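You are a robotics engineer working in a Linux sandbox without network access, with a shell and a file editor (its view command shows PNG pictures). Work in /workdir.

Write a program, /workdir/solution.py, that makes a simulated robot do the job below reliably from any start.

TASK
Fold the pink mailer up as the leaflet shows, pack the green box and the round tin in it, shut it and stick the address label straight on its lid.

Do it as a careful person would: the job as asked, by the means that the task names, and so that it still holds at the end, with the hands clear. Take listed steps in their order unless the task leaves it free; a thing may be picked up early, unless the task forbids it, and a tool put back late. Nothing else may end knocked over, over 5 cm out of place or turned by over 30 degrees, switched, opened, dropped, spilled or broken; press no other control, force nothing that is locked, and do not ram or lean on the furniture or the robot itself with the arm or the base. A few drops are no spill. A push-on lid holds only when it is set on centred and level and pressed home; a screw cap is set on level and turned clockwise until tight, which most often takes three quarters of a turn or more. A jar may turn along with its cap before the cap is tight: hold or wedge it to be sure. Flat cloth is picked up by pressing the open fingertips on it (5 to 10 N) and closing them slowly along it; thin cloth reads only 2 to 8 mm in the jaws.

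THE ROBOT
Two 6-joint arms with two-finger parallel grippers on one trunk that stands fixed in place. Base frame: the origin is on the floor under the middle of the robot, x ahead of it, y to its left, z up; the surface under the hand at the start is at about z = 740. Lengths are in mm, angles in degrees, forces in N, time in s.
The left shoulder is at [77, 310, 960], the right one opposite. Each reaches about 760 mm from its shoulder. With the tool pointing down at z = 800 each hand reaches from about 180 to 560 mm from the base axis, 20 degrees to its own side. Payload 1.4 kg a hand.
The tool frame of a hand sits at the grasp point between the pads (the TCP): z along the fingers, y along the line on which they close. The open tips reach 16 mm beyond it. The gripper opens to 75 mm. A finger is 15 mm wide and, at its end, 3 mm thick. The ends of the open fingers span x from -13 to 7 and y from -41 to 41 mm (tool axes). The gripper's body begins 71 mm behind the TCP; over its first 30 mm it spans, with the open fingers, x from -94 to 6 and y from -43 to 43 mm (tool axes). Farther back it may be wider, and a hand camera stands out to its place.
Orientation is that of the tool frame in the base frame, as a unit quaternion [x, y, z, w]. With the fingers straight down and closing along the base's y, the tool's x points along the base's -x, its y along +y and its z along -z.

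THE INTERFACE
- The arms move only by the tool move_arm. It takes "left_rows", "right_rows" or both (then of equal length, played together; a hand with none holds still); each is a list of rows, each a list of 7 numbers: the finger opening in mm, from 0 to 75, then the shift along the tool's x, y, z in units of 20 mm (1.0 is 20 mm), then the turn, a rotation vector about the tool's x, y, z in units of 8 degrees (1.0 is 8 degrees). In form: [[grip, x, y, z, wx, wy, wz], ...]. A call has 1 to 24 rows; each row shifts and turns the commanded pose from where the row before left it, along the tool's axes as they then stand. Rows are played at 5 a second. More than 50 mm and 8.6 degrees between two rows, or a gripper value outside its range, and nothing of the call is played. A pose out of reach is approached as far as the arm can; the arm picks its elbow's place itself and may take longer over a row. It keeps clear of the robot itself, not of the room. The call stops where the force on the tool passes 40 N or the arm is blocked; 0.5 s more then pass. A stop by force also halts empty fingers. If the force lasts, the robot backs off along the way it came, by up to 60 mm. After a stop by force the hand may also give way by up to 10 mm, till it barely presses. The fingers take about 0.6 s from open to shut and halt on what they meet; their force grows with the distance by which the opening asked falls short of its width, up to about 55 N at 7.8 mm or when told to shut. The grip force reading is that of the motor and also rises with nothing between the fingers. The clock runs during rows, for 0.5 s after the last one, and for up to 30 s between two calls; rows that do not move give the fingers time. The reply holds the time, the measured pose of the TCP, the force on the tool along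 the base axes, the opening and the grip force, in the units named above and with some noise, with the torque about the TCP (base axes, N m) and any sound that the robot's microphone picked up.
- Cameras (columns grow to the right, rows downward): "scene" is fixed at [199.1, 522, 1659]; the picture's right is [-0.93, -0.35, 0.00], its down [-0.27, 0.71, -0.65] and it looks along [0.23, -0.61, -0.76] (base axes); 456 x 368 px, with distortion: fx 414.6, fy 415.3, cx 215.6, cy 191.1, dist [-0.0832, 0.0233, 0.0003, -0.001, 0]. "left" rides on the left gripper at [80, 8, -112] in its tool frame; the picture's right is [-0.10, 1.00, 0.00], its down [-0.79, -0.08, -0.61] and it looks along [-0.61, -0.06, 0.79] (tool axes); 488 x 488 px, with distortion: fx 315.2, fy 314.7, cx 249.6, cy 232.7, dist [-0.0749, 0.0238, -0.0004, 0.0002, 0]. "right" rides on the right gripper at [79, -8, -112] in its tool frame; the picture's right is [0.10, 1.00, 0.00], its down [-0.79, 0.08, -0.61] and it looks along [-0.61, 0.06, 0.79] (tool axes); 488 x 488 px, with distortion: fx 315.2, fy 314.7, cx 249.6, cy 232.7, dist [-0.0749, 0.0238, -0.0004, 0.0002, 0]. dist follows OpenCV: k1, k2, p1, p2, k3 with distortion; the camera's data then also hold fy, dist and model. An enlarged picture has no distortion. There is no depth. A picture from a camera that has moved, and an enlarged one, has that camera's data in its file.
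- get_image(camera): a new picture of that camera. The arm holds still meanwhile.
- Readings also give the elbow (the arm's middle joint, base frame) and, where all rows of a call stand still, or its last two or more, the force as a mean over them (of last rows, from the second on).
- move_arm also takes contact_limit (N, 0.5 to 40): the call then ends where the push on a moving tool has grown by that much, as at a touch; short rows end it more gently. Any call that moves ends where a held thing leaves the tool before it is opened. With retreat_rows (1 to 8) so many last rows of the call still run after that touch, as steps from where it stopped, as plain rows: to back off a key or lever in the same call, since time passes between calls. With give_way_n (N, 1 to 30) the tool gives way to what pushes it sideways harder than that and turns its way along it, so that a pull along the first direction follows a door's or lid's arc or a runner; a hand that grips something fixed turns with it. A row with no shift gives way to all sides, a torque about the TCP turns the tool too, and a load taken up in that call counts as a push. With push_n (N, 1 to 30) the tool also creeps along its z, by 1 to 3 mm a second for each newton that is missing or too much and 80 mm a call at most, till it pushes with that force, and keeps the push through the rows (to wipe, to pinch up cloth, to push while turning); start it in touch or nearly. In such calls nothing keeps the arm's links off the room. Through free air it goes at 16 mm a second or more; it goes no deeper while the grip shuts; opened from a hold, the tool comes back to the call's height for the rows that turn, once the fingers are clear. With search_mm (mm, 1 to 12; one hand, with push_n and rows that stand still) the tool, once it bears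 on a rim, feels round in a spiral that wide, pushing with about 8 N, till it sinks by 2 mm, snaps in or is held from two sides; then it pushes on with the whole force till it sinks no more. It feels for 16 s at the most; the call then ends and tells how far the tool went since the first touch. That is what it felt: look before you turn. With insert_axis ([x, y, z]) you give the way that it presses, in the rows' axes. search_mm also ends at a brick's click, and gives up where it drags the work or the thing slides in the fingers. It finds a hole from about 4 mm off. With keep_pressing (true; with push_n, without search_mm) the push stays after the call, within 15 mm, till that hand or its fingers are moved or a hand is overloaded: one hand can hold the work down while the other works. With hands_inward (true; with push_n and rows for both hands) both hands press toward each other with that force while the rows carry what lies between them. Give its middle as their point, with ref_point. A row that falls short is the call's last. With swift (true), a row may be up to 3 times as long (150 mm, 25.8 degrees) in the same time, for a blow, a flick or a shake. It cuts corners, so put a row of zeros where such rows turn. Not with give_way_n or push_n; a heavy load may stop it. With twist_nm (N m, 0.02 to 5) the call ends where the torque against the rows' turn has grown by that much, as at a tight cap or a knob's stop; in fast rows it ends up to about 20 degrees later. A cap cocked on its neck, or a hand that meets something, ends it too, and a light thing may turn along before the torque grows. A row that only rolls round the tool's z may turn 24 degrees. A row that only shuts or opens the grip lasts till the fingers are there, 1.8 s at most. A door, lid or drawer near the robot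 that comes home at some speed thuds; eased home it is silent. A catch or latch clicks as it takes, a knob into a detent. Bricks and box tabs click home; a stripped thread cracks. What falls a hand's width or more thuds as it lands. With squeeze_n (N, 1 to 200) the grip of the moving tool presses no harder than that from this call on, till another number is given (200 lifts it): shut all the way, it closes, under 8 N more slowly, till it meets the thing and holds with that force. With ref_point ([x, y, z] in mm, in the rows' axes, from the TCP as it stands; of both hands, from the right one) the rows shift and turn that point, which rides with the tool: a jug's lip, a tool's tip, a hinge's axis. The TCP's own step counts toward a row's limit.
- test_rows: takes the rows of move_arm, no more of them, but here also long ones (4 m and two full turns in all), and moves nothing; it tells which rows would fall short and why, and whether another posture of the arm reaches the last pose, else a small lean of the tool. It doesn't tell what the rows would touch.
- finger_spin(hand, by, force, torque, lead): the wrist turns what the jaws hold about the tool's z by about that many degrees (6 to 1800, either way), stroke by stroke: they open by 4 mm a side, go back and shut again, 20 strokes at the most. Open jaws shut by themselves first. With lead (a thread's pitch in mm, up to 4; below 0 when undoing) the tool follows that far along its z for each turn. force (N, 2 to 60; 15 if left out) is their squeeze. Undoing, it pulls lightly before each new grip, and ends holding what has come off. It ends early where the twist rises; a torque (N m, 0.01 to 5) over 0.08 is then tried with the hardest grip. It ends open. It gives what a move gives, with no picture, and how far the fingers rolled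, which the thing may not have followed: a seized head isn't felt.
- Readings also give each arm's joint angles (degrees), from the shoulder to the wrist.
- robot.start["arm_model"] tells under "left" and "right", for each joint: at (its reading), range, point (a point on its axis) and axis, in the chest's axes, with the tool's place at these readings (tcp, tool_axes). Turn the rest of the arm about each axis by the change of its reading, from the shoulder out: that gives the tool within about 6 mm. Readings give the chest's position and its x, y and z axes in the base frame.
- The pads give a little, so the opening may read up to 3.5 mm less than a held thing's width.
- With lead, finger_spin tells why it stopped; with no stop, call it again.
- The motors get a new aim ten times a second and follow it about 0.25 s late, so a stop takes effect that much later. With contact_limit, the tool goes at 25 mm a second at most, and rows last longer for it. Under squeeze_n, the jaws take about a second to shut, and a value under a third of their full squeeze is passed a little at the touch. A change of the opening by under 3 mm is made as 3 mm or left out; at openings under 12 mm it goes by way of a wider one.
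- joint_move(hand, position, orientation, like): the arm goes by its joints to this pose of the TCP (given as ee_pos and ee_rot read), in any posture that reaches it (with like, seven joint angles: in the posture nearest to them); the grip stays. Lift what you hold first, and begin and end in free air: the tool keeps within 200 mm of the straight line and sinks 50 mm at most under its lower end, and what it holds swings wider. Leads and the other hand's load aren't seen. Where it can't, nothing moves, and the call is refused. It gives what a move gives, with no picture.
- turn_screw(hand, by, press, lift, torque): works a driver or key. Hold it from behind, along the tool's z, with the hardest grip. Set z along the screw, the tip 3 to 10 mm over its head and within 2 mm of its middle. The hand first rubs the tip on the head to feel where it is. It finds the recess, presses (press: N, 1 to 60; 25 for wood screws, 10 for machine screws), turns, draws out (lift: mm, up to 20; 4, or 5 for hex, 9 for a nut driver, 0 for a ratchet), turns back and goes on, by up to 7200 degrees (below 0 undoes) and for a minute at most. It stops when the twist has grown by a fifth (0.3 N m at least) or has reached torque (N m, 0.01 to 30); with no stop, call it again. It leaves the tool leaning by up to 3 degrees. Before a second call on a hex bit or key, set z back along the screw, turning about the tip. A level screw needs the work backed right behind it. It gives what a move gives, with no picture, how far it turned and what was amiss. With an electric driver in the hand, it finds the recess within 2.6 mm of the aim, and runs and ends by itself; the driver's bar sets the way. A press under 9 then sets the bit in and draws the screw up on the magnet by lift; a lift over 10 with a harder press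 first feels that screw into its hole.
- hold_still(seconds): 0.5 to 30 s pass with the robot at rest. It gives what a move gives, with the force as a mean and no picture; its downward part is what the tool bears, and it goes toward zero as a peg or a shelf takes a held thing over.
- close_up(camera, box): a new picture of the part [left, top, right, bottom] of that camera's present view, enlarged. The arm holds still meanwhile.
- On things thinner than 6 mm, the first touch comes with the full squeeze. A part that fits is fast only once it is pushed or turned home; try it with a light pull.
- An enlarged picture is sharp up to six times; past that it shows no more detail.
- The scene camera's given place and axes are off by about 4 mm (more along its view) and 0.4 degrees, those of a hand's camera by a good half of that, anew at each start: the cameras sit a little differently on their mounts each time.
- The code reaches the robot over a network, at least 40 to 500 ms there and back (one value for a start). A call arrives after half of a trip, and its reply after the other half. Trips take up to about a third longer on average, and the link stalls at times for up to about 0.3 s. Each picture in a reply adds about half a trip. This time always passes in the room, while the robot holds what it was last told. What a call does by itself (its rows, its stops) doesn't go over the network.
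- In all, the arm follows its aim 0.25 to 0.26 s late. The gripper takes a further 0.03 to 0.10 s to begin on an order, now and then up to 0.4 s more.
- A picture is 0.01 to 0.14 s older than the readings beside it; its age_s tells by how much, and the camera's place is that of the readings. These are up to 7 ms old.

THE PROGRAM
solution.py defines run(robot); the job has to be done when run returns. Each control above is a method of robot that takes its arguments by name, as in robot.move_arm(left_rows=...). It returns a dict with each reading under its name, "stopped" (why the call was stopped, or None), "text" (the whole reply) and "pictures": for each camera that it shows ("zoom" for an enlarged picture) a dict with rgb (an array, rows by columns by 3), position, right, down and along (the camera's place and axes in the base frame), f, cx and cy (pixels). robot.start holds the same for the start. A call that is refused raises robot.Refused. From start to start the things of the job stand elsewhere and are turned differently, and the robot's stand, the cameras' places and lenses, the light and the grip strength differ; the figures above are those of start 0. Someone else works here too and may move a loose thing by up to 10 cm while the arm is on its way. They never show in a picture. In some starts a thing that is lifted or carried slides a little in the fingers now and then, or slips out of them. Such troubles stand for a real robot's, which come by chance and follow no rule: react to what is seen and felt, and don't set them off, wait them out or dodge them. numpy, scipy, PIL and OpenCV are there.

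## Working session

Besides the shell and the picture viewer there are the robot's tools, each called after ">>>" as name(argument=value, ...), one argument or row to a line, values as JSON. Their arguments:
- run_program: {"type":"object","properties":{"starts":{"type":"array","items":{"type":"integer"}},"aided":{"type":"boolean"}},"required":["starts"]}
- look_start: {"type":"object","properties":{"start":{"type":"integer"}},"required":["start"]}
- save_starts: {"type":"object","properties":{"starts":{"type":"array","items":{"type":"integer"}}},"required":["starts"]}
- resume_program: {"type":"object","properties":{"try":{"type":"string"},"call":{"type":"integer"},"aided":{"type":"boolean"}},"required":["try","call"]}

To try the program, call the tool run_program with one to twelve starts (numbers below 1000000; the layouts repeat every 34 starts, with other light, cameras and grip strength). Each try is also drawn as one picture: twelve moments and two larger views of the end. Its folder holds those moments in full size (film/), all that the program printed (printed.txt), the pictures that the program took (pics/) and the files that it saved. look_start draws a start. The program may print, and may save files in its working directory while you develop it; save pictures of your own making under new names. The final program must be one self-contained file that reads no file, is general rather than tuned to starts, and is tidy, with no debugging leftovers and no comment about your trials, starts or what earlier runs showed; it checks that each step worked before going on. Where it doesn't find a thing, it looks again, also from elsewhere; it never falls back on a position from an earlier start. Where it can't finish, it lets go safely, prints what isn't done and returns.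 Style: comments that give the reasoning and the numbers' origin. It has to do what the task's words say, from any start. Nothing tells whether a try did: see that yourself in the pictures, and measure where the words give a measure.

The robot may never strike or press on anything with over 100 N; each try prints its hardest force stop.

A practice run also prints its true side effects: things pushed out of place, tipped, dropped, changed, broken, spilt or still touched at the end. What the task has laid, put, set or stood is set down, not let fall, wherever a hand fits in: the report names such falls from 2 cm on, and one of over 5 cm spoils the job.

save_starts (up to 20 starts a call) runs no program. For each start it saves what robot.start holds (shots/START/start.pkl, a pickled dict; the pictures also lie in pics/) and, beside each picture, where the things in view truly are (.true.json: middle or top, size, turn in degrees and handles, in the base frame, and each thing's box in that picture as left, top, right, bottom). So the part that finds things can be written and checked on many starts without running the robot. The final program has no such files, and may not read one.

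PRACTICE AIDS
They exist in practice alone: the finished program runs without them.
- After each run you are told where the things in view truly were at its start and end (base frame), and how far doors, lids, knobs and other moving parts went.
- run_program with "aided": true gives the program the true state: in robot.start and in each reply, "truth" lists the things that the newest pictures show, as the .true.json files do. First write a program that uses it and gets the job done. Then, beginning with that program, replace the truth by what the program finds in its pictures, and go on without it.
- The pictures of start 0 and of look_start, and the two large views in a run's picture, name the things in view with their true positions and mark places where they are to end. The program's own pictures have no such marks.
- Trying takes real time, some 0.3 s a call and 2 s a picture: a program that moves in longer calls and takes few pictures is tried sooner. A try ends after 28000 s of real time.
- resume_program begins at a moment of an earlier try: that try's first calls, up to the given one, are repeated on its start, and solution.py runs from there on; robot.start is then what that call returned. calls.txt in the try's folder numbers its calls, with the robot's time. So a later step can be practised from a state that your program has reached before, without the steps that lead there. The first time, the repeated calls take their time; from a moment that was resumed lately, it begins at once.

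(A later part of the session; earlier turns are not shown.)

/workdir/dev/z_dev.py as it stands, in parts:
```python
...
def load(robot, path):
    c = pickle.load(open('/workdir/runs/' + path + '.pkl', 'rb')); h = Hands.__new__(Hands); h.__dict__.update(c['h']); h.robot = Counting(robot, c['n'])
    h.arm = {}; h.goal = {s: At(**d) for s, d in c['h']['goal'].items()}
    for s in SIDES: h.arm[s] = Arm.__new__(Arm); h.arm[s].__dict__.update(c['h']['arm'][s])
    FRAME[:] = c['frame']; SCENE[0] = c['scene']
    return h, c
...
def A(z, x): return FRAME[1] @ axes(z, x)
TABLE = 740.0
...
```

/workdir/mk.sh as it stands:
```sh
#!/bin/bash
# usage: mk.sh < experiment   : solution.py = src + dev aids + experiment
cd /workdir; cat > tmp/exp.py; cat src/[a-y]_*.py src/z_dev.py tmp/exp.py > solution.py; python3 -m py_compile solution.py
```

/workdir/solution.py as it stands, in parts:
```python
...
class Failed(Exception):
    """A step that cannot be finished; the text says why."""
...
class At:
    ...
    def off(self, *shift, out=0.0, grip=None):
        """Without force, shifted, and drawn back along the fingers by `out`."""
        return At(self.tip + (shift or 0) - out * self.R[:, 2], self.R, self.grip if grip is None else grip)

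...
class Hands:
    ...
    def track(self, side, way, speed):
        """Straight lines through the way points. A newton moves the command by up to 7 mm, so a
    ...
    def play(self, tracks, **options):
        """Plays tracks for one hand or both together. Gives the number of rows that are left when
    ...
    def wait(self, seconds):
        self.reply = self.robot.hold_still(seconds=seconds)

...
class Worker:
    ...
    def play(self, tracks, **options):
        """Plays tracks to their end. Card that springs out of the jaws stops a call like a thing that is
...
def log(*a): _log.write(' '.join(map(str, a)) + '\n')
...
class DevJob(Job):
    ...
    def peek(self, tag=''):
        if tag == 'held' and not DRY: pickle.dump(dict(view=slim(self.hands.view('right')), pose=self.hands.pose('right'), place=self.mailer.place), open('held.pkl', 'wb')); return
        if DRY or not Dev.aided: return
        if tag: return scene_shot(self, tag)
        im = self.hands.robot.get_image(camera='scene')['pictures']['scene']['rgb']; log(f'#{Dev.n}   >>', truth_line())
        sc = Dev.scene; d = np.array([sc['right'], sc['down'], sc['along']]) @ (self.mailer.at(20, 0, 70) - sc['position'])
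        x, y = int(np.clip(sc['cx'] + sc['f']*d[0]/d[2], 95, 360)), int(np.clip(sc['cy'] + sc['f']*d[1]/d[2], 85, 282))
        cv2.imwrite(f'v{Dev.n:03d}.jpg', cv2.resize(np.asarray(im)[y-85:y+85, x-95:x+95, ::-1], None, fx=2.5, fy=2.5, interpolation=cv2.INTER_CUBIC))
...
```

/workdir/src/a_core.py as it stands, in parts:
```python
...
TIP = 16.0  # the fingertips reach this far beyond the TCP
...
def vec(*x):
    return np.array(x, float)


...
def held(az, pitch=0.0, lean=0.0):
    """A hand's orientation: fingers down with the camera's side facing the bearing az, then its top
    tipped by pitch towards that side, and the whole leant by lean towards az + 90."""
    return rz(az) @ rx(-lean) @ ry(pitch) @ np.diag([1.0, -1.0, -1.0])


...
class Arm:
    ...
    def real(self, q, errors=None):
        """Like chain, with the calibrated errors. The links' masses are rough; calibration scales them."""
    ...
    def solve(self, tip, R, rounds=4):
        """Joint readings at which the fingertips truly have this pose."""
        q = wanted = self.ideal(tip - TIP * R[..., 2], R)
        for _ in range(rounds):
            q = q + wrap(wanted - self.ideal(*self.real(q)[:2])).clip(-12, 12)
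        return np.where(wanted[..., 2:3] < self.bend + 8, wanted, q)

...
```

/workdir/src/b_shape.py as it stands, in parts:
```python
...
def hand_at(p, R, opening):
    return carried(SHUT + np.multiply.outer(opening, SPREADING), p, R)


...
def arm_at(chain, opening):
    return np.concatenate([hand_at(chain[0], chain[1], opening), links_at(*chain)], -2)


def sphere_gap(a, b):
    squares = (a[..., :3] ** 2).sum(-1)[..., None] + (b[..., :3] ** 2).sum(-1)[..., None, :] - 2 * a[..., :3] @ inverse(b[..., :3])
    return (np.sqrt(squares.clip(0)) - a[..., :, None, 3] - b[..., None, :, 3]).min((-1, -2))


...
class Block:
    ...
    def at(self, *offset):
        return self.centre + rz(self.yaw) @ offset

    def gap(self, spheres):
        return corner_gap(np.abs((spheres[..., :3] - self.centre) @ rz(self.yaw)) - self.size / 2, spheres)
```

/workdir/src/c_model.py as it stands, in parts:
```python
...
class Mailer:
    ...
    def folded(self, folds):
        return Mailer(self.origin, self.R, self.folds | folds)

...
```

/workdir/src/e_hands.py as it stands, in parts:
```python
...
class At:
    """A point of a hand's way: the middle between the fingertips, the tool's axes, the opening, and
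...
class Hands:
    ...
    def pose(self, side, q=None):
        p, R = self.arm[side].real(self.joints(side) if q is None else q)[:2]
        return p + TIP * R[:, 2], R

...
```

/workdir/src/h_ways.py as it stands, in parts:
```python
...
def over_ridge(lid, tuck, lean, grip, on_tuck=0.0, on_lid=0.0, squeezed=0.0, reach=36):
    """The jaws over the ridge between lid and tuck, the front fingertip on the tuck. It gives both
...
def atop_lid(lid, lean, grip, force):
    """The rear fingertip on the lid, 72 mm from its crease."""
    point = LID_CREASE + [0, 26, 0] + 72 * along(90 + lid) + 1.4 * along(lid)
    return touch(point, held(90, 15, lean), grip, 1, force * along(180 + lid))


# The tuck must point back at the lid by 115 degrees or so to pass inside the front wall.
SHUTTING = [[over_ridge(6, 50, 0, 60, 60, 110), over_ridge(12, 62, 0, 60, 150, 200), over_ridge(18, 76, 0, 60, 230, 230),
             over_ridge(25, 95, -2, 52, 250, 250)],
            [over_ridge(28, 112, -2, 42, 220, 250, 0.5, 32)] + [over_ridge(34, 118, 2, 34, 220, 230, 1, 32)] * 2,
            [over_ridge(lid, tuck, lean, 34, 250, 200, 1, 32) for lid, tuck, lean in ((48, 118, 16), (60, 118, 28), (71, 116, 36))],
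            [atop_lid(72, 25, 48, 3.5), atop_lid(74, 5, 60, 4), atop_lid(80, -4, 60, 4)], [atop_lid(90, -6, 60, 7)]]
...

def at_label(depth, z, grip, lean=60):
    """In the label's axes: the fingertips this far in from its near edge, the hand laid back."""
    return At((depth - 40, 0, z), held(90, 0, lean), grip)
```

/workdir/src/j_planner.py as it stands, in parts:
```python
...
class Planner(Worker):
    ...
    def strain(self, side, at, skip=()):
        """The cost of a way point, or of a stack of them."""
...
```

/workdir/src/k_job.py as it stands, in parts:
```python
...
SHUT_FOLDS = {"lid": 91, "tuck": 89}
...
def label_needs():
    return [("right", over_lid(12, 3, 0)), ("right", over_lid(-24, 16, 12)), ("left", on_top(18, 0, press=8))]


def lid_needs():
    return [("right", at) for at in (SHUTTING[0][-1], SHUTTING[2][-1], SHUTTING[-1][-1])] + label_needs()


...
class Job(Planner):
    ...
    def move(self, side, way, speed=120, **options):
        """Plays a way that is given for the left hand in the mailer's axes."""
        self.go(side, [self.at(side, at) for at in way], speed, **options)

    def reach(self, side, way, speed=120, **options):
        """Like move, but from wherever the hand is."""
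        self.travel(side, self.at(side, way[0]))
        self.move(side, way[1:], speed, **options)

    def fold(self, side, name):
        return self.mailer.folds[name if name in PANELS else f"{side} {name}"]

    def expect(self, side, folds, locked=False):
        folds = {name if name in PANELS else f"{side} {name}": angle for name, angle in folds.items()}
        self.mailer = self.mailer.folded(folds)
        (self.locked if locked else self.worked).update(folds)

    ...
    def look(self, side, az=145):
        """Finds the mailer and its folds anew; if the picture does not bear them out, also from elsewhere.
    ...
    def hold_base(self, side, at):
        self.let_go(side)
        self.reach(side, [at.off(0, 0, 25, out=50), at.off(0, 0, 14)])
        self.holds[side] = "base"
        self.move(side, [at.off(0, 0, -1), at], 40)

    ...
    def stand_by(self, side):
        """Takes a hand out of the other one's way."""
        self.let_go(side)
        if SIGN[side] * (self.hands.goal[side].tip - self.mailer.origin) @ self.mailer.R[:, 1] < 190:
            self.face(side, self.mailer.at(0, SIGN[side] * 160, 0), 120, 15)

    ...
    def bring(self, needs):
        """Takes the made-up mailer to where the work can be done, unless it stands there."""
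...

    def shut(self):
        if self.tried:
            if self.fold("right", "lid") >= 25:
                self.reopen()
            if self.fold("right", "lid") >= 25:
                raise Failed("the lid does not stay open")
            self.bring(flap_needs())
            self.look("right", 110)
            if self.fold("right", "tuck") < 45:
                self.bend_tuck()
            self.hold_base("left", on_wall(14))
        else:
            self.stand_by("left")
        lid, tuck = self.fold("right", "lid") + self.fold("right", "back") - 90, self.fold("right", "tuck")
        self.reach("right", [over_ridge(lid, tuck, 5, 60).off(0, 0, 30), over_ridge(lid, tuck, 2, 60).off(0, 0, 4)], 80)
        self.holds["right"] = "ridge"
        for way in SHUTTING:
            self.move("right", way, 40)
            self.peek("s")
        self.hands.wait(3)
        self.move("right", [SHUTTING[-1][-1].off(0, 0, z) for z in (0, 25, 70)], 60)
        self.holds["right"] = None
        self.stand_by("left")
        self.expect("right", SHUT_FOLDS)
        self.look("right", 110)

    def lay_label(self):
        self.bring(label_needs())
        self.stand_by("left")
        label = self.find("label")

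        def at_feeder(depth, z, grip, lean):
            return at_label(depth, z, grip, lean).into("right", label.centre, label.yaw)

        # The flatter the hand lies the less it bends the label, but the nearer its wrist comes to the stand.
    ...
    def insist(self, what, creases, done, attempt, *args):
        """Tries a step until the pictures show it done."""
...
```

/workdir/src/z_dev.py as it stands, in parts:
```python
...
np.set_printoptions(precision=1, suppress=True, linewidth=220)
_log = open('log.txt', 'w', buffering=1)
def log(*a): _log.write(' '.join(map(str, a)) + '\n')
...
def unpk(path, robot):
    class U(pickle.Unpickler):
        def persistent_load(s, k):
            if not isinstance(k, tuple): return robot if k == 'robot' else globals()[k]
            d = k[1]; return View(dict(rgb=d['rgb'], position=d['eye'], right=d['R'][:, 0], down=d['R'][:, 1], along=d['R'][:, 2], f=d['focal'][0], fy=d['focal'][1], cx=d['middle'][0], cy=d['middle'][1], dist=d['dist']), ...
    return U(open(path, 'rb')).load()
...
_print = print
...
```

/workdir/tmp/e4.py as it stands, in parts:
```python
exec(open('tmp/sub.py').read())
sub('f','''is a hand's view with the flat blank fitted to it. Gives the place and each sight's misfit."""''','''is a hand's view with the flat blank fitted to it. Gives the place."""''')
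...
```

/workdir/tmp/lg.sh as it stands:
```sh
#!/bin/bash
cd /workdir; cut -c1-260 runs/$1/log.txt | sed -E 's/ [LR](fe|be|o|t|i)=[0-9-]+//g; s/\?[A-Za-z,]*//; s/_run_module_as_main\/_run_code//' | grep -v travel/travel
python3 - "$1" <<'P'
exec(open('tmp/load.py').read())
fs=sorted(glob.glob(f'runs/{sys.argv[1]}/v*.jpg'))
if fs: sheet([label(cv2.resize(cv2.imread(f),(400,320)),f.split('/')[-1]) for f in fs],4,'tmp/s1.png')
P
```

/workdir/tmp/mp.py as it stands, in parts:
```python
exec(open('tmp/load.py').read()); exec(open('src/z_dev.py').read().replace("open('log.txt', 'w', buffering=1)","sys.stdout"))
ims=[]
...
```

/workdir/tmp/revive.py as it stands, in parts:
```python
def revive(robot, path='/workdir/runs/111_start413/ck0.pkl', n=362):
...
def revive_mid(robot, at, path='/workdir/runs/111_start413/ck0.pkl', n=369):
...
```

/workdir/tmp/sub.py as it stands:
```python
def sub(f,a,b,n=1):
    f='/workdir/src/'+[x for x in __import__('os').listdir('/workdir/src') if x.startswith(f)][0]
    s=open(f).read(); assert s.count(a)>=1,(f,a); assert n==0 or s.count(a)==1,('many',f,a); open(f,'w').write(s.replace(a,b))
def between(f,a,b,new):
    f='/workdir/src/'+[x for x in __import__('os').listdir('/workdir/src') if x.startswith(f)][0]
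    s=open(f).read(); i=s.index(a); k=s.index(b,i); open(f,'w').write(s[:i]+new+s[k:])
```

View /workdir/tmp/s1.png

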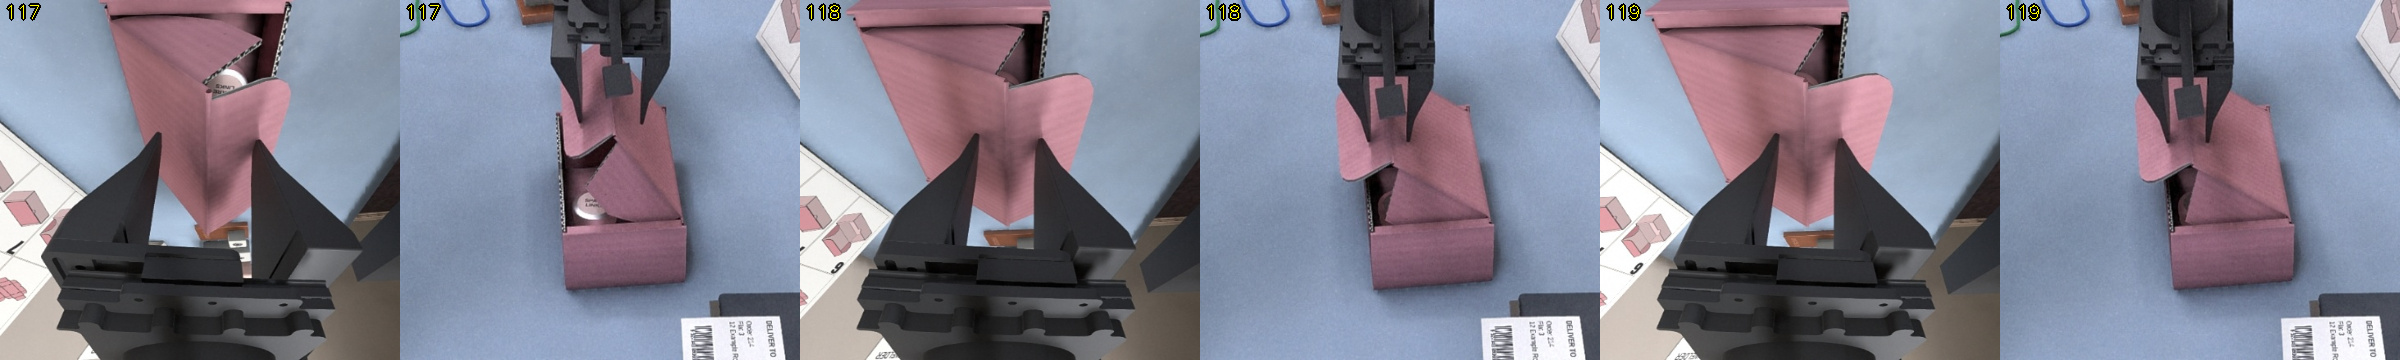

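```bash
cd /workdir && grep -n "def gap" -A14 src/c_model.py | cut -c1-170; sed -n 1,16p src/b_shape.py | cut -c1-200; cat > tmp/reach.py <<'E'
exec(open('tmp/load.py').read())
exec(open('src/z_dev.py').read().replace("open('log.txt', 'w', buffering=1)","open('/dev/null','w')"))
def cand(az,pitch,press=7,grip=0):
    R=held(az,pitch); return At(vec(-34,84.5,58)-7.5*R[:,0],R,grip,(0,0,-press))
C=[(az,p) for az in (90,110,130) for p in (40,48,56)]
J=[unpk(f,None)[0] for f in sorted(glob.glob('runs/109_*/ck13.pkl')+glob.glob('runs/108_*/ck13.pkl'))]
j=J[-1]
keys=[(2,41),(6,50),(12,62),(18,76),(20,105),(30,125)]
rights=[over_ridge(2,41,5,60)]+SHUTTING[0]+SHUTTING[1]
for az,p in C:
    a=j.at('left',cand(az,p)); sp=hand_at(a.tip-TIP*a.R[:,2],a.R,0)
    hi=sp[sp[:,2]>TABLE+95]
    gm=min(j.mailer.folded({'lid':l,'tuck':t}).gap(hi) for l,t in keys)
    ga=[]
    for jj in J[-6:]:
        a=jj.at('left',cand(az,p)); A=jj.hands.arm['left']; L=arm_at(A.real(A.solve(a.tip,a.R)),0); B=jj.hands.arm['right']
        ga.append(min(sphere_gap(L,arm_at(B.real(B.solve(r.tip,r.R)),r.grip)) for r in [jj.at('right',x) for x in rights]))
    _print(az,p,cand(az,p).tip,'mailer %.0f arm %.0f'%(gm,min(ga)),' '.join('%d'%jj.strain('left',jj.at('left',cand(az,p))) for jj in J))
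E
python3 tmp/reach.py; sed -n '/ck13/,/ck14/p' runs/108_start352/log.txt | grep -v travel | cut -c1-150 | sed -E 's/ [LR](fe|be|o|t|i)=[0-9-]+//g'
```

```text
112:    def gap(self, spheres):
113-        gaps = []
114-        for name, (R, t) in self.frames.items():
115-            p = (spheres[..., :3] - t) @ R
116-            gaps.append(np.hypot(np.maximum(PANELS[name].beside(p), 0), p[..., 2] - CARD / 2) - spheres[..., 3])
117-        return np.min(gaps, 0).min(-1) - CARD / 2
118-
119-    def hits(self, eye, points):
120-        """For each panel and point: how far before the point the ray from the eye meets the panel
121-        (below 0: behind the point; NaN: it misses)."""
122-        start, way = (eye - self.shifts)[:, None] @ self.turns, (points - eye) @ self.turns
123-        share = (CARD / 2 + np.sign(start[..., 2]) * CARD / 2 - start[..., 2]) / (way[..., 2] + 1e-9)
124-        inside = (NORMALS @ inverse(start + share[..., None] * way) < OFFSETS[..., None]).all(1) & (share > 0)
125-        return np.where(inside, (1 - share) * norm(points - eye), np.nan)
126-


def hand_spheres(opening):
    """The gripper as spheres (x, y, z, radius) in tool axes, from its given size and its outline."""
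    out = []
    for z, back, thick in ((12, -7, 3), (4, -14, 4), (-6, -23, 5.5), (-18, -33, 8), (-30, -44, 12),
                           (-43, -58, 17), (-57, -90, 23)):
        r = max(thick / 2, 2.5)
        for x in np.linspace(6 - r, back + r, int((6 - back) / max(1.6 * r, 9)) + 1):
            out += [(x, s * (opening + thick) / 2, z, r) for s in (-1, 1)]
    out += [(x, y, -77, 11) for x in np.linspace(-84, -4, 5) for y in np.linspace(-33, 33, 4)]
    out += [(-44, 0, z, 30) for z in (-105, -130, -155, -180)] + [(-84, 0, -97, 15)]
    out += [(x, 0, -122, 7) for x in (0, 15, 30, 45, 60)] + [(88, 0, -120, 17)]
    return np.array(out, float)


90 40 [-34.   78.8  62.8] mailer -4 arm 26 0 0 0 0 0 0 0 0 0 0 0 0 0 0 0 0 0 0 0 0 0 0
90 48 [-34.   79.5  63.6] mailer 3 arm 41 0 0 0 0 0 0 0 0 0 0 0 0 0 0 0 0 0 0 0 0 0 0
90 56 [-34.   80.3  64.2] mailer 9 arm 54 0 0 0 0 0 0 0 0 0 0 0 0 0 0 0 0 0 0 0 0 0 0
110 40 [-32.   79.1  62.8] mailer -3 arm 23 0 0 0 0 0 0 0 0 0 0 0 0 0 0 0 0 0 0 0 0 0 0
110 48 [-32.3  79.8  63.6] mailer 4 arm 37 0 0 0 0 0 0 0 0 0 0 0 0 0 0 0 0 0 0 0 0 0 0
110 56 [-32.6  80.6  64.2] mailer 10 arm 51 0 0 0 0 0 0 0 0 0 0 0 0 0 0 0 0 0 0 0 0 0 0
130 40 [-30.3  80.1  62.8] mailer -1 arm 14 0 0 0 0 0 0 0 0 0 0 0 0 0 0 0 0 0 0 0 0 0 0
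130 48 [-30.8  80.7  63.6] mailer 4 arm 30 0 0 0 0 0 0 0 0 0 0 0 0 0 0 0 0 0 0 0 0 0 0
130 56 [-31.3  81.3  64.2] mailer 11 arm 46 0 0 0 0 0 0 0 0 0 0 0 0 0 0 0 0 0 0 0 0 0 0
#393 631.7 ===== ck13 @391 shutting the lid
#395 634.9 _run_code/shut R2 at [ 55.1 -26.6 191.9] d [-0.3 -0.6 -2.4] r [-0.3  0.3  0.1] F [3.  4.8 2.3] w 60.0 
#396 638.4 _run_code/shut R12 at [ 21.  -29.1 128. ] d [16.8 -3.1 -7.9] r [-1.  -2.5 -0.5] F [ 0.6 -0.2  3.1] w 51.3 
#397 640.4 _run_code/shut R5 at [ -0.1 -28.3 111.6] d [ 3.4 -2.3 -7. ] r [-1.4  0.  -0.1] F [2.2 2.7 2.3] w 34.0 
#398 642.8 _run_code/shut R9 at [-18.3 -24.7  78.9] d [9.8 1.3 7.6] r [-0.4 -2.  -1. ] F [-0.3 -0.6  6.2] w 34.3 
#399 644.7 _run_code/shut R7 at [-32.8 -22.5  86.9] d [13.8  3.5 11.5] r [-0.  -3.2 -0.1] F [-3.3 -5.6  7.3] w 60.3 
#400 645.7 _run_code/shut R2 at [-24.4 -20.7  86.1] d [23.4  5.3 22.2] r [ 0.6 -5.3 -0.3] F [-2.2 -3.8 13.7] w 60.3 
#402 651.8 _run_code/shut R10 at [-42.8 -27.6 131.1] d [ 5.1 -1.6 -2.9] r [-0.8 -0.6 -0.1] F [ 0.6 -0.4 -2.3] w 60.0 
#405 LOOK r sup 0.45 err [ 9. 11. -3.] {lid: 77, tuck: 19, Lfe: 156, Lw: -111, Rw: -80} moved [-60.   0.   3.] true [324.6  55.4  -6.6] tilt 0 lid=10 
#408 LOOK r sup 0.87 err [ 4.  1. -0.] {tuck: 44, Rw: 27} moved [-60.   0.   3.] true [324.6  55.4  -6.6] tilt 0 lid=10 tuck=70 Lw=9
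#410 661.7 _run_code/shut R2 at [ 29.9 -28.2 150.2] d [-3.4 -2.2  3.6] r [-0.4  0.8  0.3] F [-1.9 -1.   3.1] w 60.0 
#411 665.3 _run_code/shut R15 at [ 19.7 -31.9 123. ] d [ 15.6  -5.9 -13. ] r [-1.6 -3.  -0.5] F [1.4 2.7 2.8] w 52.2 
#412 666.9 _run_code/shut R5 at [  3.9 -29.1 114.5] d [ 7.4 -3.1 -4.1] r [-0.9 -1.7 -0.4] F [1.8 0.8 3. ] w 32.4 
#413 669.2 _run_code/shut R9 at [-24.3 -30.3  69.9] d [ 3.7 -4.3 -1.4] r [-1.3 -1.1 -0.7] F [ 0.  -4.5  3.7] w 32.7 
#414 671.2 _run_code/shut R7 at [-42.3 -26.6  70.5] d [ 4.3 -0.6 -4.9] r [-0.5 -0.7  0. ] F [1.  2.4 1.2] w 60.0 
#415 672.2 _run_code/shut R2 at [-43.  -26.8  60.5] d [ 4.9 -0.8 -3.4] r [-0.3 -0.9 -0.1] F [-1.7 -3.   7.5] w 60.0 
#417 678.3 _run_code/shut R10 at [-43.5 -24.9 132.4] d [ 4.3  1.1 -1.5] r [ 0.4 -1.  -0.1] F [ 0.3  0.4 -1.6] w 60.0 
#420 LOOK r sup 0.85 err [1. 0. 0.] {lid: 12, Lfe: 155} moved [-11.   6.   1.] true [317.6  62.5  -5.6] tilt 0 lid=85 tuck=94
#420 679.7 ===== ck14 @418 laying the label on
```

```bash
cd /workdir && grep -E "LOOK" runs/108_start352/log.txt | tail -3 | cut -c1-200| sed -E 's/ [LR](fe|be|o|t|i)=[0-9-]+//g'; cp old/src_110/h_ways.py old/src_110/k_job.py src/ && python3 - <<'E'
exec(open('tmp/sub.py').read())
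between('h','# The tuck must point back at the lid by 115','def at_label(','''def shutting(ahead=0.0):
    """The ways that fold the tuck down, squeeze it against the lid, carry both into the box, let the tuck
    go, and press the lid home. The tuck must point back at the lid by 115 degrees or so to pass inside
    the front wall. `ahead` is the angle by which an earlier try has left the lid leaning forward."""
    def on(lid, tuck, lean, *more):
        return over_ridge(lid + ahead, tuck, lean + ahead * np.interp(tuck, [50, 95], [0.25, 1]), *more)

    return [[on(6, 50, 0, 60, 60, 110), on(12, 62, 0, 60, 150, 200), on(18, 76, 0, 60, 230, 230), on(25, 95, -2, 52, 250, 250)],
            [on(28, 112, -2, 42, 220, 250, 0.5, 32)] + [on(34, 118, 2, 34, 220, 230, 1, 32)] * 2,
            [over_ridge(lid, tuck, lean, 34, 250, 200, 1, 32)
             for lid, tuck, lean in ((48, 118, 16), (60, 118, 28), (71, 116, 36)) if lid > 34 + ahead],
            [atop_lid(72, 25, 48, 3.5), atop_lid(74, 5, 60, 4), atop_lid(80, -4, 60, 4)], [atop_lid(90, -6, 60, 7)]]


def on_wall(press):
    """Both fingertips on the side wall's top, the hand laid so far out that lid and tuck swing past it."""
    return At((-26, 81, 63.5), held(90, 56), 30, (0, 0, -press))


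''')
sub('k','''    return [("right", at) for at in (SHUTTING[0][-1], SHUTTING[2][-1], SHUTTING[-1][-1])] + label_needs()''',
'''    return [("right", way[-1]) for way in shutting()[::2]] + label_needs()''')
between('k','    def shut(self):','    def lay_label(self):','''    def shut(self):
        if self.tried:
            self.bring(lid_needs())
            self.look("right", 110)
        lid, tuck = self.fold("right", "lid") + self.fold("right", "back") - 90, self.fold("right", "tuck")
        if lid > 40:
            raise Failed("the lid is too far down for its tuck to be folded")
        ahead = max(lid - 5, 0)
        folding, squeezing, carrying, *pressing = shutting(ahead)
        # The push that folds the tuck slants by some 25 degrees, about as much as the table's friction bears.
        steady = on_wall(7 + ahead / 4)
        self.hold_base("left", steady)
        self.reach("right", [over_ridge(lid, tuck, 5, 60).off(0, 0, 30), over_ridge(lid, tuck, 2, 60).off(0, 0, 4)], 80)
        self.holds["right"] = "ridge"
        self.move("right", folding, 40)
        self.peek("s")
        self.move("right", squeezing, 40)
        self.peek("s"); log('GRIP', self.hands.reply["right_grip_force"])
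        # No time is lost here: a tuck that creeps to over 90 degrees would not press on the front wall.
        ways = {"left": ([steady.off(), steady.off(0, 0, 10, out=50)], 120), "right": (carrying, 40)}
        self.play({side: self.hands.track(side, [self.at(side, at) for at in way], speed) for side, (way, speed) in ways.items()})
        self.holds["left"] = None
        self.peek("s"); log('GRIP', self.hands.reply["right_grip_force"])
        for way in pressing:
            self.move("right", way, 40)
        self.hands.wait(3)
        self.move("right", [pressing[-1][-1].off(0, 0, z) for z in (0, 25, 70)], 60)
        self.holds["right"] = None
        self.stand_by("left")
        self.expect("right", SHUT_FOLDS)
        self.look("right", 110)

''')
E
sed -i 's/SHUTTING/shutting()/g' tmp/provoke.py
(cat tmp/revive.py; cat <<'E'
def run(robot):
    try:
        j = revive(robot)
        j.shut()
    except Exception: log(traceback.format_exc())
E
) | ./mk.sh; grep -n "def between" -A6 tmp/sub.py; grep -c "def at_label" solution.py; grep -c "def lay_label" solution.py
```

```text
#420 LOOK r sup 0.85 err [1. 0. 0.] {lid: 12, Lfe: 155} moved [-11.   6.   1.] true [317.6  62.5  -5.6] tilt 0 lid=85 tuck=94 Lw=90 Rw=90 ?F,B,Lbe,Rfe,Rbe |
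#449 LOOK l sup 0.79 err [-1.  1.  0.] {lid: 9, tuck: -7, Lfe: 155} moved [2. 1. 1.] true [320.6  63.5  -4.6] tilt 0 F=88 B=91 lid=82 tuck=96 Lw=90 R
#462 LOOK l sup 0.80 err [-0. -0. -1.] {Lfe: 155} moved [-24.   7.  -0.] true [295.7  71.7  -4.6] tilt 0 F=88 B=91 lid=87 tuck=92 Lw=90 Rw=90 ?Lbe,Rb
4:def between(f,a,b,new):
5-    f='/workdir/src/'+[x for x in __import__('os').listdir('/workdir/src') if x.startswith(f)][0]
6-    s=open(f).read(); i=s.index(a); k=s.index(b,i); open(f,'w').write(s[:i]+new+s[k:])
1
1
```

>>> resume_program(
  try="110_start413",
  call=362,
  aided=true,
)

```text
start 413: the program ran to its end; ended at 644 s after 29 calls; force stops 0; side effects: none; picture: runs/120_start413/film.png
truly, at the start (base frame, mm): pink mailer middle [338.0, -79.0, 741.0], turned -88.0 degrees; green box middle [502.0, 187.0, 749.0], turned -137.0 degrees; pink mailer inside top [342.0, -79.0, 743.0], turned -88.0 degrees; round tin middle [325.0, 218.0, 748.0], turned -100.0 degrees; address label middle [443.0, -295.0, 815.0], turned -103.0 degrees; pink mailer right outer wall middle [342.0, -197.0, 741.0], turned to -0.0 degrees (shut 90.0, open 0.0); pink mailer right wall top middle [343.0, -229.0, 741.0], turned to 0.0 degrees (shut 90.0, open 0.0); pink mailer right back ear middle [423.0, -185.0, 741.0], turned to 0.0 degrees (shut 90.0, open 0.0); pink mailer right inner wall middle [344.0, -261.0, 741.0], turned to 0.0 degrees (shut 90.0, open 0.0); pink mailer right front ear middle [260.0, -191.0, 741.0], turned to -0.0 degrees (shut 90.0, open 0.0); pink mailer back wall middle [421.0, -76.0, 741.0], turned to -0.0 degrees (shut 90.0, open 0.0); pink mailer left inner wall middle [331.0, 102.0, 741.0], turned to 0.0 degrees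 (shut 90.0, open 0.0); label feeder middle [485.0, -305.0, 777.0], turned -103.0 degrees; pink mailer front wall middle [255.0, -82.0, 741.0], turned to 0.0 degrees (shut 90.0, open 0.0); pink mailer left wall top middle [332.0, 70.0, 741.0], turned to 0.0 degrees (shut 90.0, open 0.0); pink mailer right lid wing middle [506.0, -171.0, 741.0], turned to 0.0 degrees (shut 90.0, open 0.0)
truly, at the end (base frame, mm): pink mailer middle [382.0, -34.0, 741.0], turned -106.0 degrees; green box middle [412.0, -42.0, 752.0], turned 74.0 degrees; pink mailer inside top [386.0, -35.0, 743.0], turned -106.0 degrees; round tin middle [364.0, -28.0, 752.0], turned -25.0 degrees; address label middle [443.0, -295.0, 815.0], turned -103.0 degrees; pink mailer left wall top middle [406.0, 47.0, 800.0], turned to 81.9 degrees (shut 90.0, open 0.0); pink mailer left outer wall middle [407.0, 51.0, 771.0], turned to 89.6 degrees (shut 90.0, open 0.0); earth block middle [430.0, 358.0, 760.0], turned -90.0 degrees; pink mailer left inner wall middle [405.0, 44.0, 772.0], turned to 97.3 degrees (shut 90.0, open 0.0); pink mailer left lid wing middle [404.0, 40.0, 776.0], turned to 89.0 degrees (shut 90.0, open 0.0); pink mailer right wall top middle [358.0, -116.0, 800.0], turned to 81.5 degrees (shut 90.0, open 0.0); pink mailer right front ear middle [329.0, -108.0, 769.0], turned to 89.5 degrees (shut 90.0, open 0.0); pink mailer front wall middle [330.0, -19.0, 770.0], turned to 89.1 degrees (shut 90.0, open 0.0); pink mailer tuck flap middle [333.0, -20.0, 769.0], turned to 88.3 degrees (shut 90.0, open 0.0); pink mailer lid middle [382.0, -34.0, 797.0], turned to 91.2 degrees (shut 90.0, open 0.0); pink mailer right lid wing middle [361.0, -109.0, 776.0], turned to 89.0 degrees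 (shut 90.0, open 0.0)
truly, parts that move: pink mailer right outer wall turns from 90 (shut) to 0 (open) degrees: -0 at the start, -0 to 89.6 on the way, 89.6 at the end; pink mailer right wall top turns from 90 (shut) to 0 (open) degrees: 0 at the start, 0 to 81.5 on the way, 81.5 at the end; pink mailer right back ear turns from 90 (shut) to 0 (open) degrees: 0 at the start, 0 to 0 on the way, 0 at the end; pink mailer right inner wall turns from 90 (shut) to 0 (open) degrees: 0 at the start, 0 to 97.7 on the way, 97.7 at the end; pink mailer right front ear turns from 90 (shut) to 0 (open) degrees: -0 at the start, -0 to 89.5 on the way, 89.5 at the end; pink mailer back wall turns from 90 (shut) to 0 (open) degrees: -0 at the start, -0 to 91.3 on the way, 91.3 at the end; pink mailer left inner wall turns from 90 (shut) to 0 (open) degrees: 0 at the start, 0 to 97.5 on the way, 97.3 at the end; pink mailer front wall turns from 90 (shut) to 0 (open) degrees: 0 at the start, 0 to 89.5 on the way, 89.1 at the end
```

```bash
cd /workdir; tmp/lg.sh 120_start413
```

```text
TRUTH [375.7 -27.5 -13.3] tilt 0 F=90 lid=2 tuck=41 Lw=88 Rw=89 
#370 LOOK r sup 0.83 err [ 0.  0. -0.] {} moved [0. 0. 0.] true [375.7 -27.5 -13.3] tilt 0 F=90 lid=2 tuck=41 Lw=88 Rw=89  | 0.1s
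#372 614.7 shut/hold_base L3 at [-27.9  81.1  76.6] d [-1.9  0.1 -0.9] r [0.2 0.3 0.1] F [-3.8  1.7  2.9] w 30.4 
#373 616.3 shut/hold_base L5 at [-26.9  82.2  64.8] d [-0.9  1.2  1.3] r [0.1 0.3 0.2] F [3.  1.  9.7] w 30.4 
#375 620.0 _run_code/shut R2 at [ 54.4 -27.  195.3] d [ 0.2 -1.   0. ] r [-0.2 -0.2 -0.1] F [-1.3  0.5  1.8] w 59.2 
#376 623.5 _run_code/shut R12 at [ 11.3 -28.7 129.7] d [ 7.1 -2.7 -6.2] r [-0.4 -1.1 -0.6] F [-0.3  0.   4.1] w 50.8 
#377   >> s [375.7 -27.5 -13.3] tilt 0 F=90 lid=19 tuck=112 Lw=88 Rw=89 
#378 625.2 _run_code/shut R5 at [  1.6 -26.8 118.4] d [ 5.  -0.8 -0.2] r [ 0.3 -1.2 -0.2] F [2.3 0.  4.2] w 33.0 
#379   >> s [374.7 -27.6 -14.3] tilt 0 F=90 lid=27 tuck=130 Lw=88 Rw=89 
GRIP 4.0
#380 627.7 _run_code/shut L6 at [-25.6 120.8 101.2] d [ 0.4 -1.6 -0.2] r [-0.3 -0.2 -0.1] F [ 1.   0.5 -1. ] w 30.4 
#380 627.7 _run_code/shut R9 at [-27.8 -26.8  72.4] d [ 0.2 -0.8  1. ] r [ 0.4 -0.4 -0.1] F [0.3 0.2 4.7] w 33.2 
#381   >> s [374.7 -27.6 -14.3] tilt 0 F=90 lid=69 tuck=127 Lw=88 Rw=89 
GRIP 4.1
#382 629.8 _run_code/shut R7 at [-49.1 -28.4  71.2] d [-2.5 -2.4 -4.1] r [-0.5  0.6 -0.1] F [-1.7 -2.7  2.4] w 60.0 
#383 630.8 _run_code/shut R2 at [-49.9 -29.   60.4] d [-2.1 -3.  -3.5] r [-0.4  0.4  0.1] F [-3.8 -3.8  5.7] w 59.8 
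#385 636.9 _run_code/shut R10 at [-48.  -27.7 133.4] d [-0.2 -1.7 -0.5] r [ 0.1 -0.3  0. ] F [-0.3 -1.1 -2. ] w 59.8 
#391 LOOK r sup 0.85 err [ 1. -0. -1.] {lid: 14, tuck: -7} moved [-9.  1. -2.] true [366.7 -26.6 -15.3] tilt 0 F=89 lid=91 tuck=88 Lw=89 Rw=89  | 1.5s
```

View /workdir/tmp/s1.png

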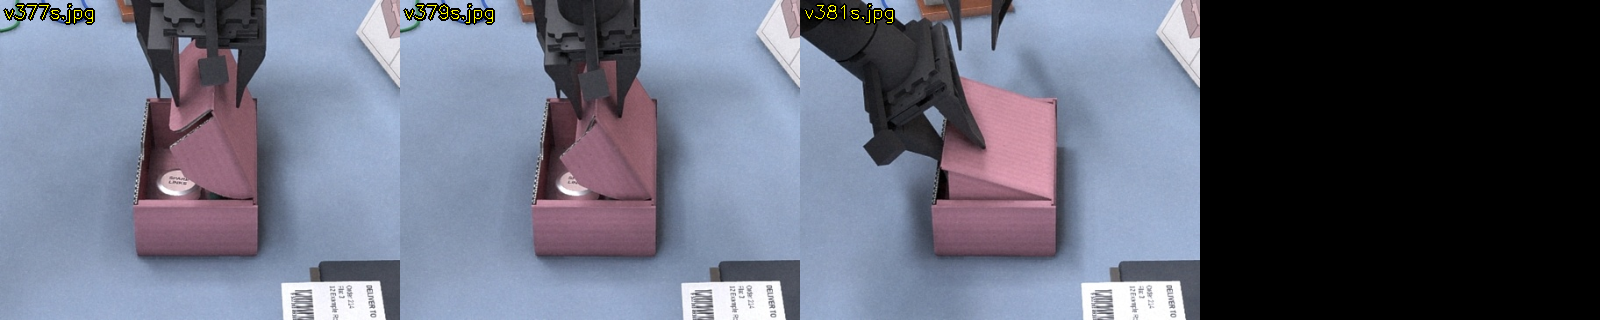

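```bash
cd /workdir && python3 - <<'E'
exec(open('tmp/sub.py').read())
sub('k','''        self.peek("s"); log('GRIP', self.hands.reply["right_grip_force"])
        # No time''','''        self.peek("s"); log('GRIP', self.hands.reply["right_grip_force"])
        # The tuck's crease pushes the jaws apart with some 4 N, and bears the hand up.
        sunk = self.hands.goal["right"].tip[2] - self.hands.pose("right")[0][2]
        if self.hands.reply["right_grip_force"] < 1.5 and sunk > 4:
            raise Failed("the tuck flap has slipped out of the jaws")
        # No time''')
E
sed -i 's/SHUTTING/shutting()/g' tmp/revive.py
(cat tmp/revive.py; cat <<'E'
def run(robot):
    try:
        j = revive_mid(robot, shutting()[1][-1])
        def attempt():
            if not j.tried: raise Failed('test')
            j.shut()
        Job.TRIES = 3
        j.insist("shut", ["lid", "tuck"], lambda: j.fold("right", "back") + j.fold("right", "lid") > 174, attempt)
    except Exception: log(traceback.format_exc())
E
) | ./mk.sh
```

```text
(no output)
```

>>> resume_program(
  try="110_start413",
  call=368,
  aided=true,
)

```text
start 413: the program ran to its end; ended at 679 s after 49 calls; force stops 0; side effects: none; picture: runs/121_start413/film.png
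truly, at the start (base frame, mm): pink mailer middle [338.0, -79.0, 741.0], turned -88.0 degrees; green box middle [502.0, 187.0, 749.0], turned -137.0 degrees; pink mailer inside top [342.0, -79.0, 743.0], turned -88.0 degrees; round tin middle [325.0, 218.0, 748.0], turned -100.0 degrees; address label middle [443.0, -295.0, 815.0], turned -103.0 degrees; pink mailer right outer wall middle [342.0, -197.0, 741.0], turned to -0.0 degrees (shut 90.0, open 0.0); pink mailer right wall top middle [343.0, -229.0, 741.0], turned to 0.0 degrees (shut 90.0, open 0.0); pink mailer right back ear middle [423.0, -185.0, 741.0], turned to 0.0 degrees (shut 90.0, open 0.0); pink mailer right inner wall middle [344.0, -261.0, 741.0], turned to 0.0 degrees (shut 90.0, open 0.0); pink mailer right front ear middle [260.0, -191.0, 741.0], turned to -0.0 degrees (shut 90.0, open 0.0); pink mailer back wall middle [421.0, -76.0, 741.0], turned to -0.0 degrees (shut 90.0, open 0.0); pink mailer left inner wall middle [331.0, 102.0, 741.0], turned to 0.0 degrees (shut 90.0, open 0.0); label feeder middle [485.0, -305.0, 777.0], turned -103.0 degrees; pink mailer front wall middle [255.0, -82.0, 741.0], turned to 0.0 degrees (shut 90.0, open 0.0); pink mailer left wall top middle [332.0, 70.0, 741.0], turned to 0.0 degrees (shut 90.0, open 0.0); pink mailer right lid wing middle [506.0, -171.0, 741.0], turned to 0.0 degrees (shut 90.0, open 0.0)
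truly, at the end (base frame, mm): pink mailer middle [484.0, -44.0, 741.0], turned -78.0 degrees; green box middle [512.0, -37.0, 752.0], turned 101.0 degrees; pink mailer inside top [488.0, -43.0, 743.0], turned -78.0 degrees; round tin middle [457.0, -47.0, 751.0], turned 2.0 degrees; address label middle [443.0, -295.0, 815.0], turned -103.0 degrees; label feeder middle [485.0, -305.0, 777.0], turned -103.0 degrees; pink mailer left lid wing middle [470.0, 32.0, 826.0], turned to 88.5 degrees (shut 90.0, open 0.0); pink mailer left wall top middle [466.0, 39.0, 800.0], turned to 82.2 degrees (shut 90.0, open 0.0); pink mailer tuck flap middle [445.0, -52.0, 880.0], turned to 48.5 degrees (shut 90.0, open 0.0); pink mailer right lid wing middle [502.0, -119.0, 826.0], turned to 88.5 degrees (shut 90.0, open 0.0); pink mailer right wall top middle [502.0, -127.0, 800.0], turned to 81.5 degrees (shut 90.0, open 0.0); pink mailer left outer wall middle [466.0, 43.0, 771.0], turned to 89.6 degrees (shut 90.0, open 0.0); pink mailer left inner wall middle [467.0, 36.0, 772.0], turned to 97.0 degrees (shut 90.0, open 0.0); pink mailer lid middle [503.0, -40.0, 840.0], turned to 39.1 degrees (shut 90.0, open 0.0); pink mailer right outer wall middle [502.0, -131.0, 771.0], turned to 89.6 degrees (shut 90.0, open 0.0); pink mailer right inner wall middle [501.0, -124.0, 772.0], turned to 97.7 degrees (shut 90.0, open 0.0)
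truly, parts that move: pink mailer right outer wall turns from 90 (shut) to 0 (open) degrees: -0 at the start, -0 to 89.6 on the way, 89.6 at the end; pink mailer right wall top turns from 90 (shut) to 0 (open) degrees: 0 at the start, 0 to 81.5 on the way, 81.5 at the end; pink mailer right back ear turns from 90 (shut) to 0 (open) degrees: 0 at the start, 0 to 0 on the way, 0 at the end; pink mailer right inner wall turns from 90 (shut) to 0 (open) degrees: 0 at the start, 0 to 97.7 on the way, 97.7 at the end; pink mailer right front ear turns from 90 (shut) to 0 (open) degrees: -0 at the start, -0 to 89.5 on the way, 89.5 at the end; pink mailer back wall turns from 90 (shut) to 0 (open) degrees: -0 at the start, -0 to 91.3 on the way, 91.2 at the end; pink mailer left inner wall turns from 90 (shut) to 0 (open) degrees: 0 at the start, 0 to 97.5 on the way, 97 at the end; pink mailer front wall turns from 90 (shut) to 0 (open) degrees: 0 at the start, 0 to 89.6 on the way, 89.6 at the end
shut: test
625 s, shut: not yet, lid at 33 degrees, tuck at 47 degrees
shut: the tuck flap has slipped out of the jaws
651 s, shut: not yet, lid at 40 degrees, tuck at 47 degrees
shut: the tuck flap has slipped out of the jaws
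677 s, shut: not yet, lid at 43 degrees, tuck at 47 degrees
```

```bash
cd /workdir; tmp/lg.sh 121_start413 | grep -vE "^(left_|right_|chest|right j|t:)"
```

```text
left joints allow a turn about the tool's z of: [80.0, -170.0]
HAND [ -8.7 -30.5 110.3] d [-5.2 -4.5 -8.3]
   PRINT shut: test
#370 618.0 release/let_go R8 at [ -5.2 -44.6 207.1] d [ 0.9  2.1 -3.7] r [-0.3 -0.  -0.3] F [-2.5 -0.8 -4.2] w 32.6 
#378 LOOK l sup 0.77 err [1. 0. 0.] {} moved [24. -3.  6.] true [399.8 -30.2  -7.3] tilt 0 lid=28 tuck=49 Lw=88 Rw=89  | 1.7s
   PRINT 625 s, shut: not yet, lid at 33 degrees, tuck at 47 degrees
   PLAN [400.4 -29.9  -7.3] -> [400.4 -29.9  -7.3] cost 0 () 0.0s
#381 LOOK r sup 0.79 err [-2.  0.  0.] {} moved [-1. -0. -0.] true [399.8 -30.2  -7.3] tilt 0 lid=28 tuck=49 Lw=88 Rw=89  | 0.1s
#383 630.9 shut/hold_base L3 at [-26.5  81.3  77.6] d [-0.5  0.3  0.1] r [0.2 0.  0.1] F [-2.8  1.5  1.2] w 29.8 
#384 633.1 shut/hold_base L8 at [-30.9  84.8  62. ] d [-4.9  3.8 -1.5] r [0.9 1.4 0.3] F [ 0.3  0.4 13.4] w 30.0 
#386 635.3 attempt/shut R2 at [ -2.9 -26.2 164.3] d [-0.9 -0.2  1. ] r [0.1 0.1 0.3] F [-0.3 -0.4  0.3] w 60.2 
#387 637.9 attempt/shut R10 at [ -7.3 -30.  111.8] d [15.6 -4.   3.1] r [-0.6 -3.1 -1.4] F [2.1 2.8 2.3] w 51.6 
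#388   >> s [423.8 -32.9  -2.3] tilt 0 F=90 lid=54 tuck=73 Lw=88 Rw=88 
#389 639.5 attempt/shut R5 at [-24.2 -30.2  85.6] d [-1.5 -4.2 -4.1] r [-0.6  1.1 -0.2] F [0.8 1.5 1.1] w 33.8 
#390   >> s [427.8 -32.9  -1.3] tilt 1 F=90 lid=70 tuck=53 Lw=88 Rw=88 
GRIP 0.4
   PRINT shut: the tuck flap has slipped out of the jaws
#391 641.8 release/let_go R8 at [-56.1 -47.7 176. ] d [ 0.8 -1.   1.9] r [-0.2 -0.2  0.2] F [ 1.8  2.  -1.4] w 33.8 
#392 644.8 release/let_go L12 at [-27.9 147.9 125.7] d [-1.9  0.6  2.5] r [-0.1 -0.1 -0.2] F [ 0.9 -0.7 -2.6] w 29.8 
#398 LOOK l sup 0.75 err [2. 1. 0.] {} moved [32. -6.  7.] true [429.8 -35.9  -0.3] tilt 0 tuck=48 Lw=88 Rw=88  | 0.9s
   PRINT 651 s, shut: not yet, lid at 40 degrees, tuck at 47 degrees
   PLAN [431.7 -35.   -0.1] -> [410.  -24.   -0.1] cost 1 () 0.6s
#401 LOOK r sup 0.88 err [-2. -0.  1.] {} moved [-2. -1. -0.] true [429.8 -35.9  -0.3] tilt 0 lid=36 tuck=48 Lw=88 Rw=88  | 0.1s
#403 656.8 shut/hold_base L3 at [-27.3  81.8  76.5] d [-1.3  0.8 -1. ] r [ 0.1  0.4 -0. ] F [-0.6  1.8  2.1] w 30.0 
#404 659.0 shut/hold_base L8 at [-40.4  99.3  39.5] d [-14.4  18.3 -24. ] r [5.2 4.4 2.1] F [0.2 1.1 5.8] w 30.0 
#406 661.2 attempt/shut R2 at [-14.7 -25.9 150.9] d [-0.5  0.1 -1. ] r [-0.1  0.2 -0. ] F [-0.4  1.5  3.7] w 60.0 
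#407 663.8 attempt/shut R10 at [ -9.7 -29.4 105.6] d [19.  -3.4  7.4] r [ 0.6 -3.4 -1.5] F [0.4 0.7 2.7] w 52.2 
#408   >> s [458.8 -30.5   9.7] tilt 0 F=90 lid=62 tuck=60 Lw=88 Rw=88 
#409 665.5 attempt/shut R5 at [-31.6 -32.7  70.4] d [-5.6 -6.7 -9. ] r [-1.1  1.7 -0.1] F [ 0.4 -0.3  1.6] w 34.2 
#410   >> s [462.8 -30.5  10.7] tilt 0 F=90 lid=74 tuck=49 Lw=88 Rw=89 
GRIP 0.4
   PRINT shut: the tuck flap has slipped out of the jaws
#411 667.8 release/let_go R8 at [-67.9 -47.  158.1] d [ 1.1 -0.3 -0.5] r [-0.2  0.3  0. ] F [-0.3 -0.8 -1.7] w 34.2 
#412 670.8 release/let_go L12 at [-26.7 146.4 122.8] d [-0.7 -0.9 -0.5] r [-0.2 -0.1  0. ] F [-2.5 -0.9 -2.9] w 30.0 
#418 LOOK l sup 0.70 err [ 0.  0. -1.] {} moved [41.  1. 12.] true [468.8 -35.4  12.7] tilt 0 F=90 lid=39 tuck=48 Lw=88 Rw=88  | 2.3s
   PRINT 677 s, shut: not yet, lid at 43 degrees, tuck at 47 degrees
Traceback (most recent call last):
  File "solution.py", line 2527, in run
    j.insist("shut", ["lid", "tuck"], lambda: j.fold("right", "back") + j.fold("right", "lid") > 174, attempt)
    ~~~~~~~~^^^^^^^^^^^^^^^^^^^^^^^^^^^^^^^^^^^^^^^^^^^^^^^^^^^^^^^^^^^^^^^^^^^^^^^^^^^^^^^^^^^^^^^^^^^^^^^^^^
  File "solution.py", line 2244, in insist
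    raise Failed(f"{self.TRIES} tries were not enough")
<run_path>.Failed: 3 tries were not enough
```

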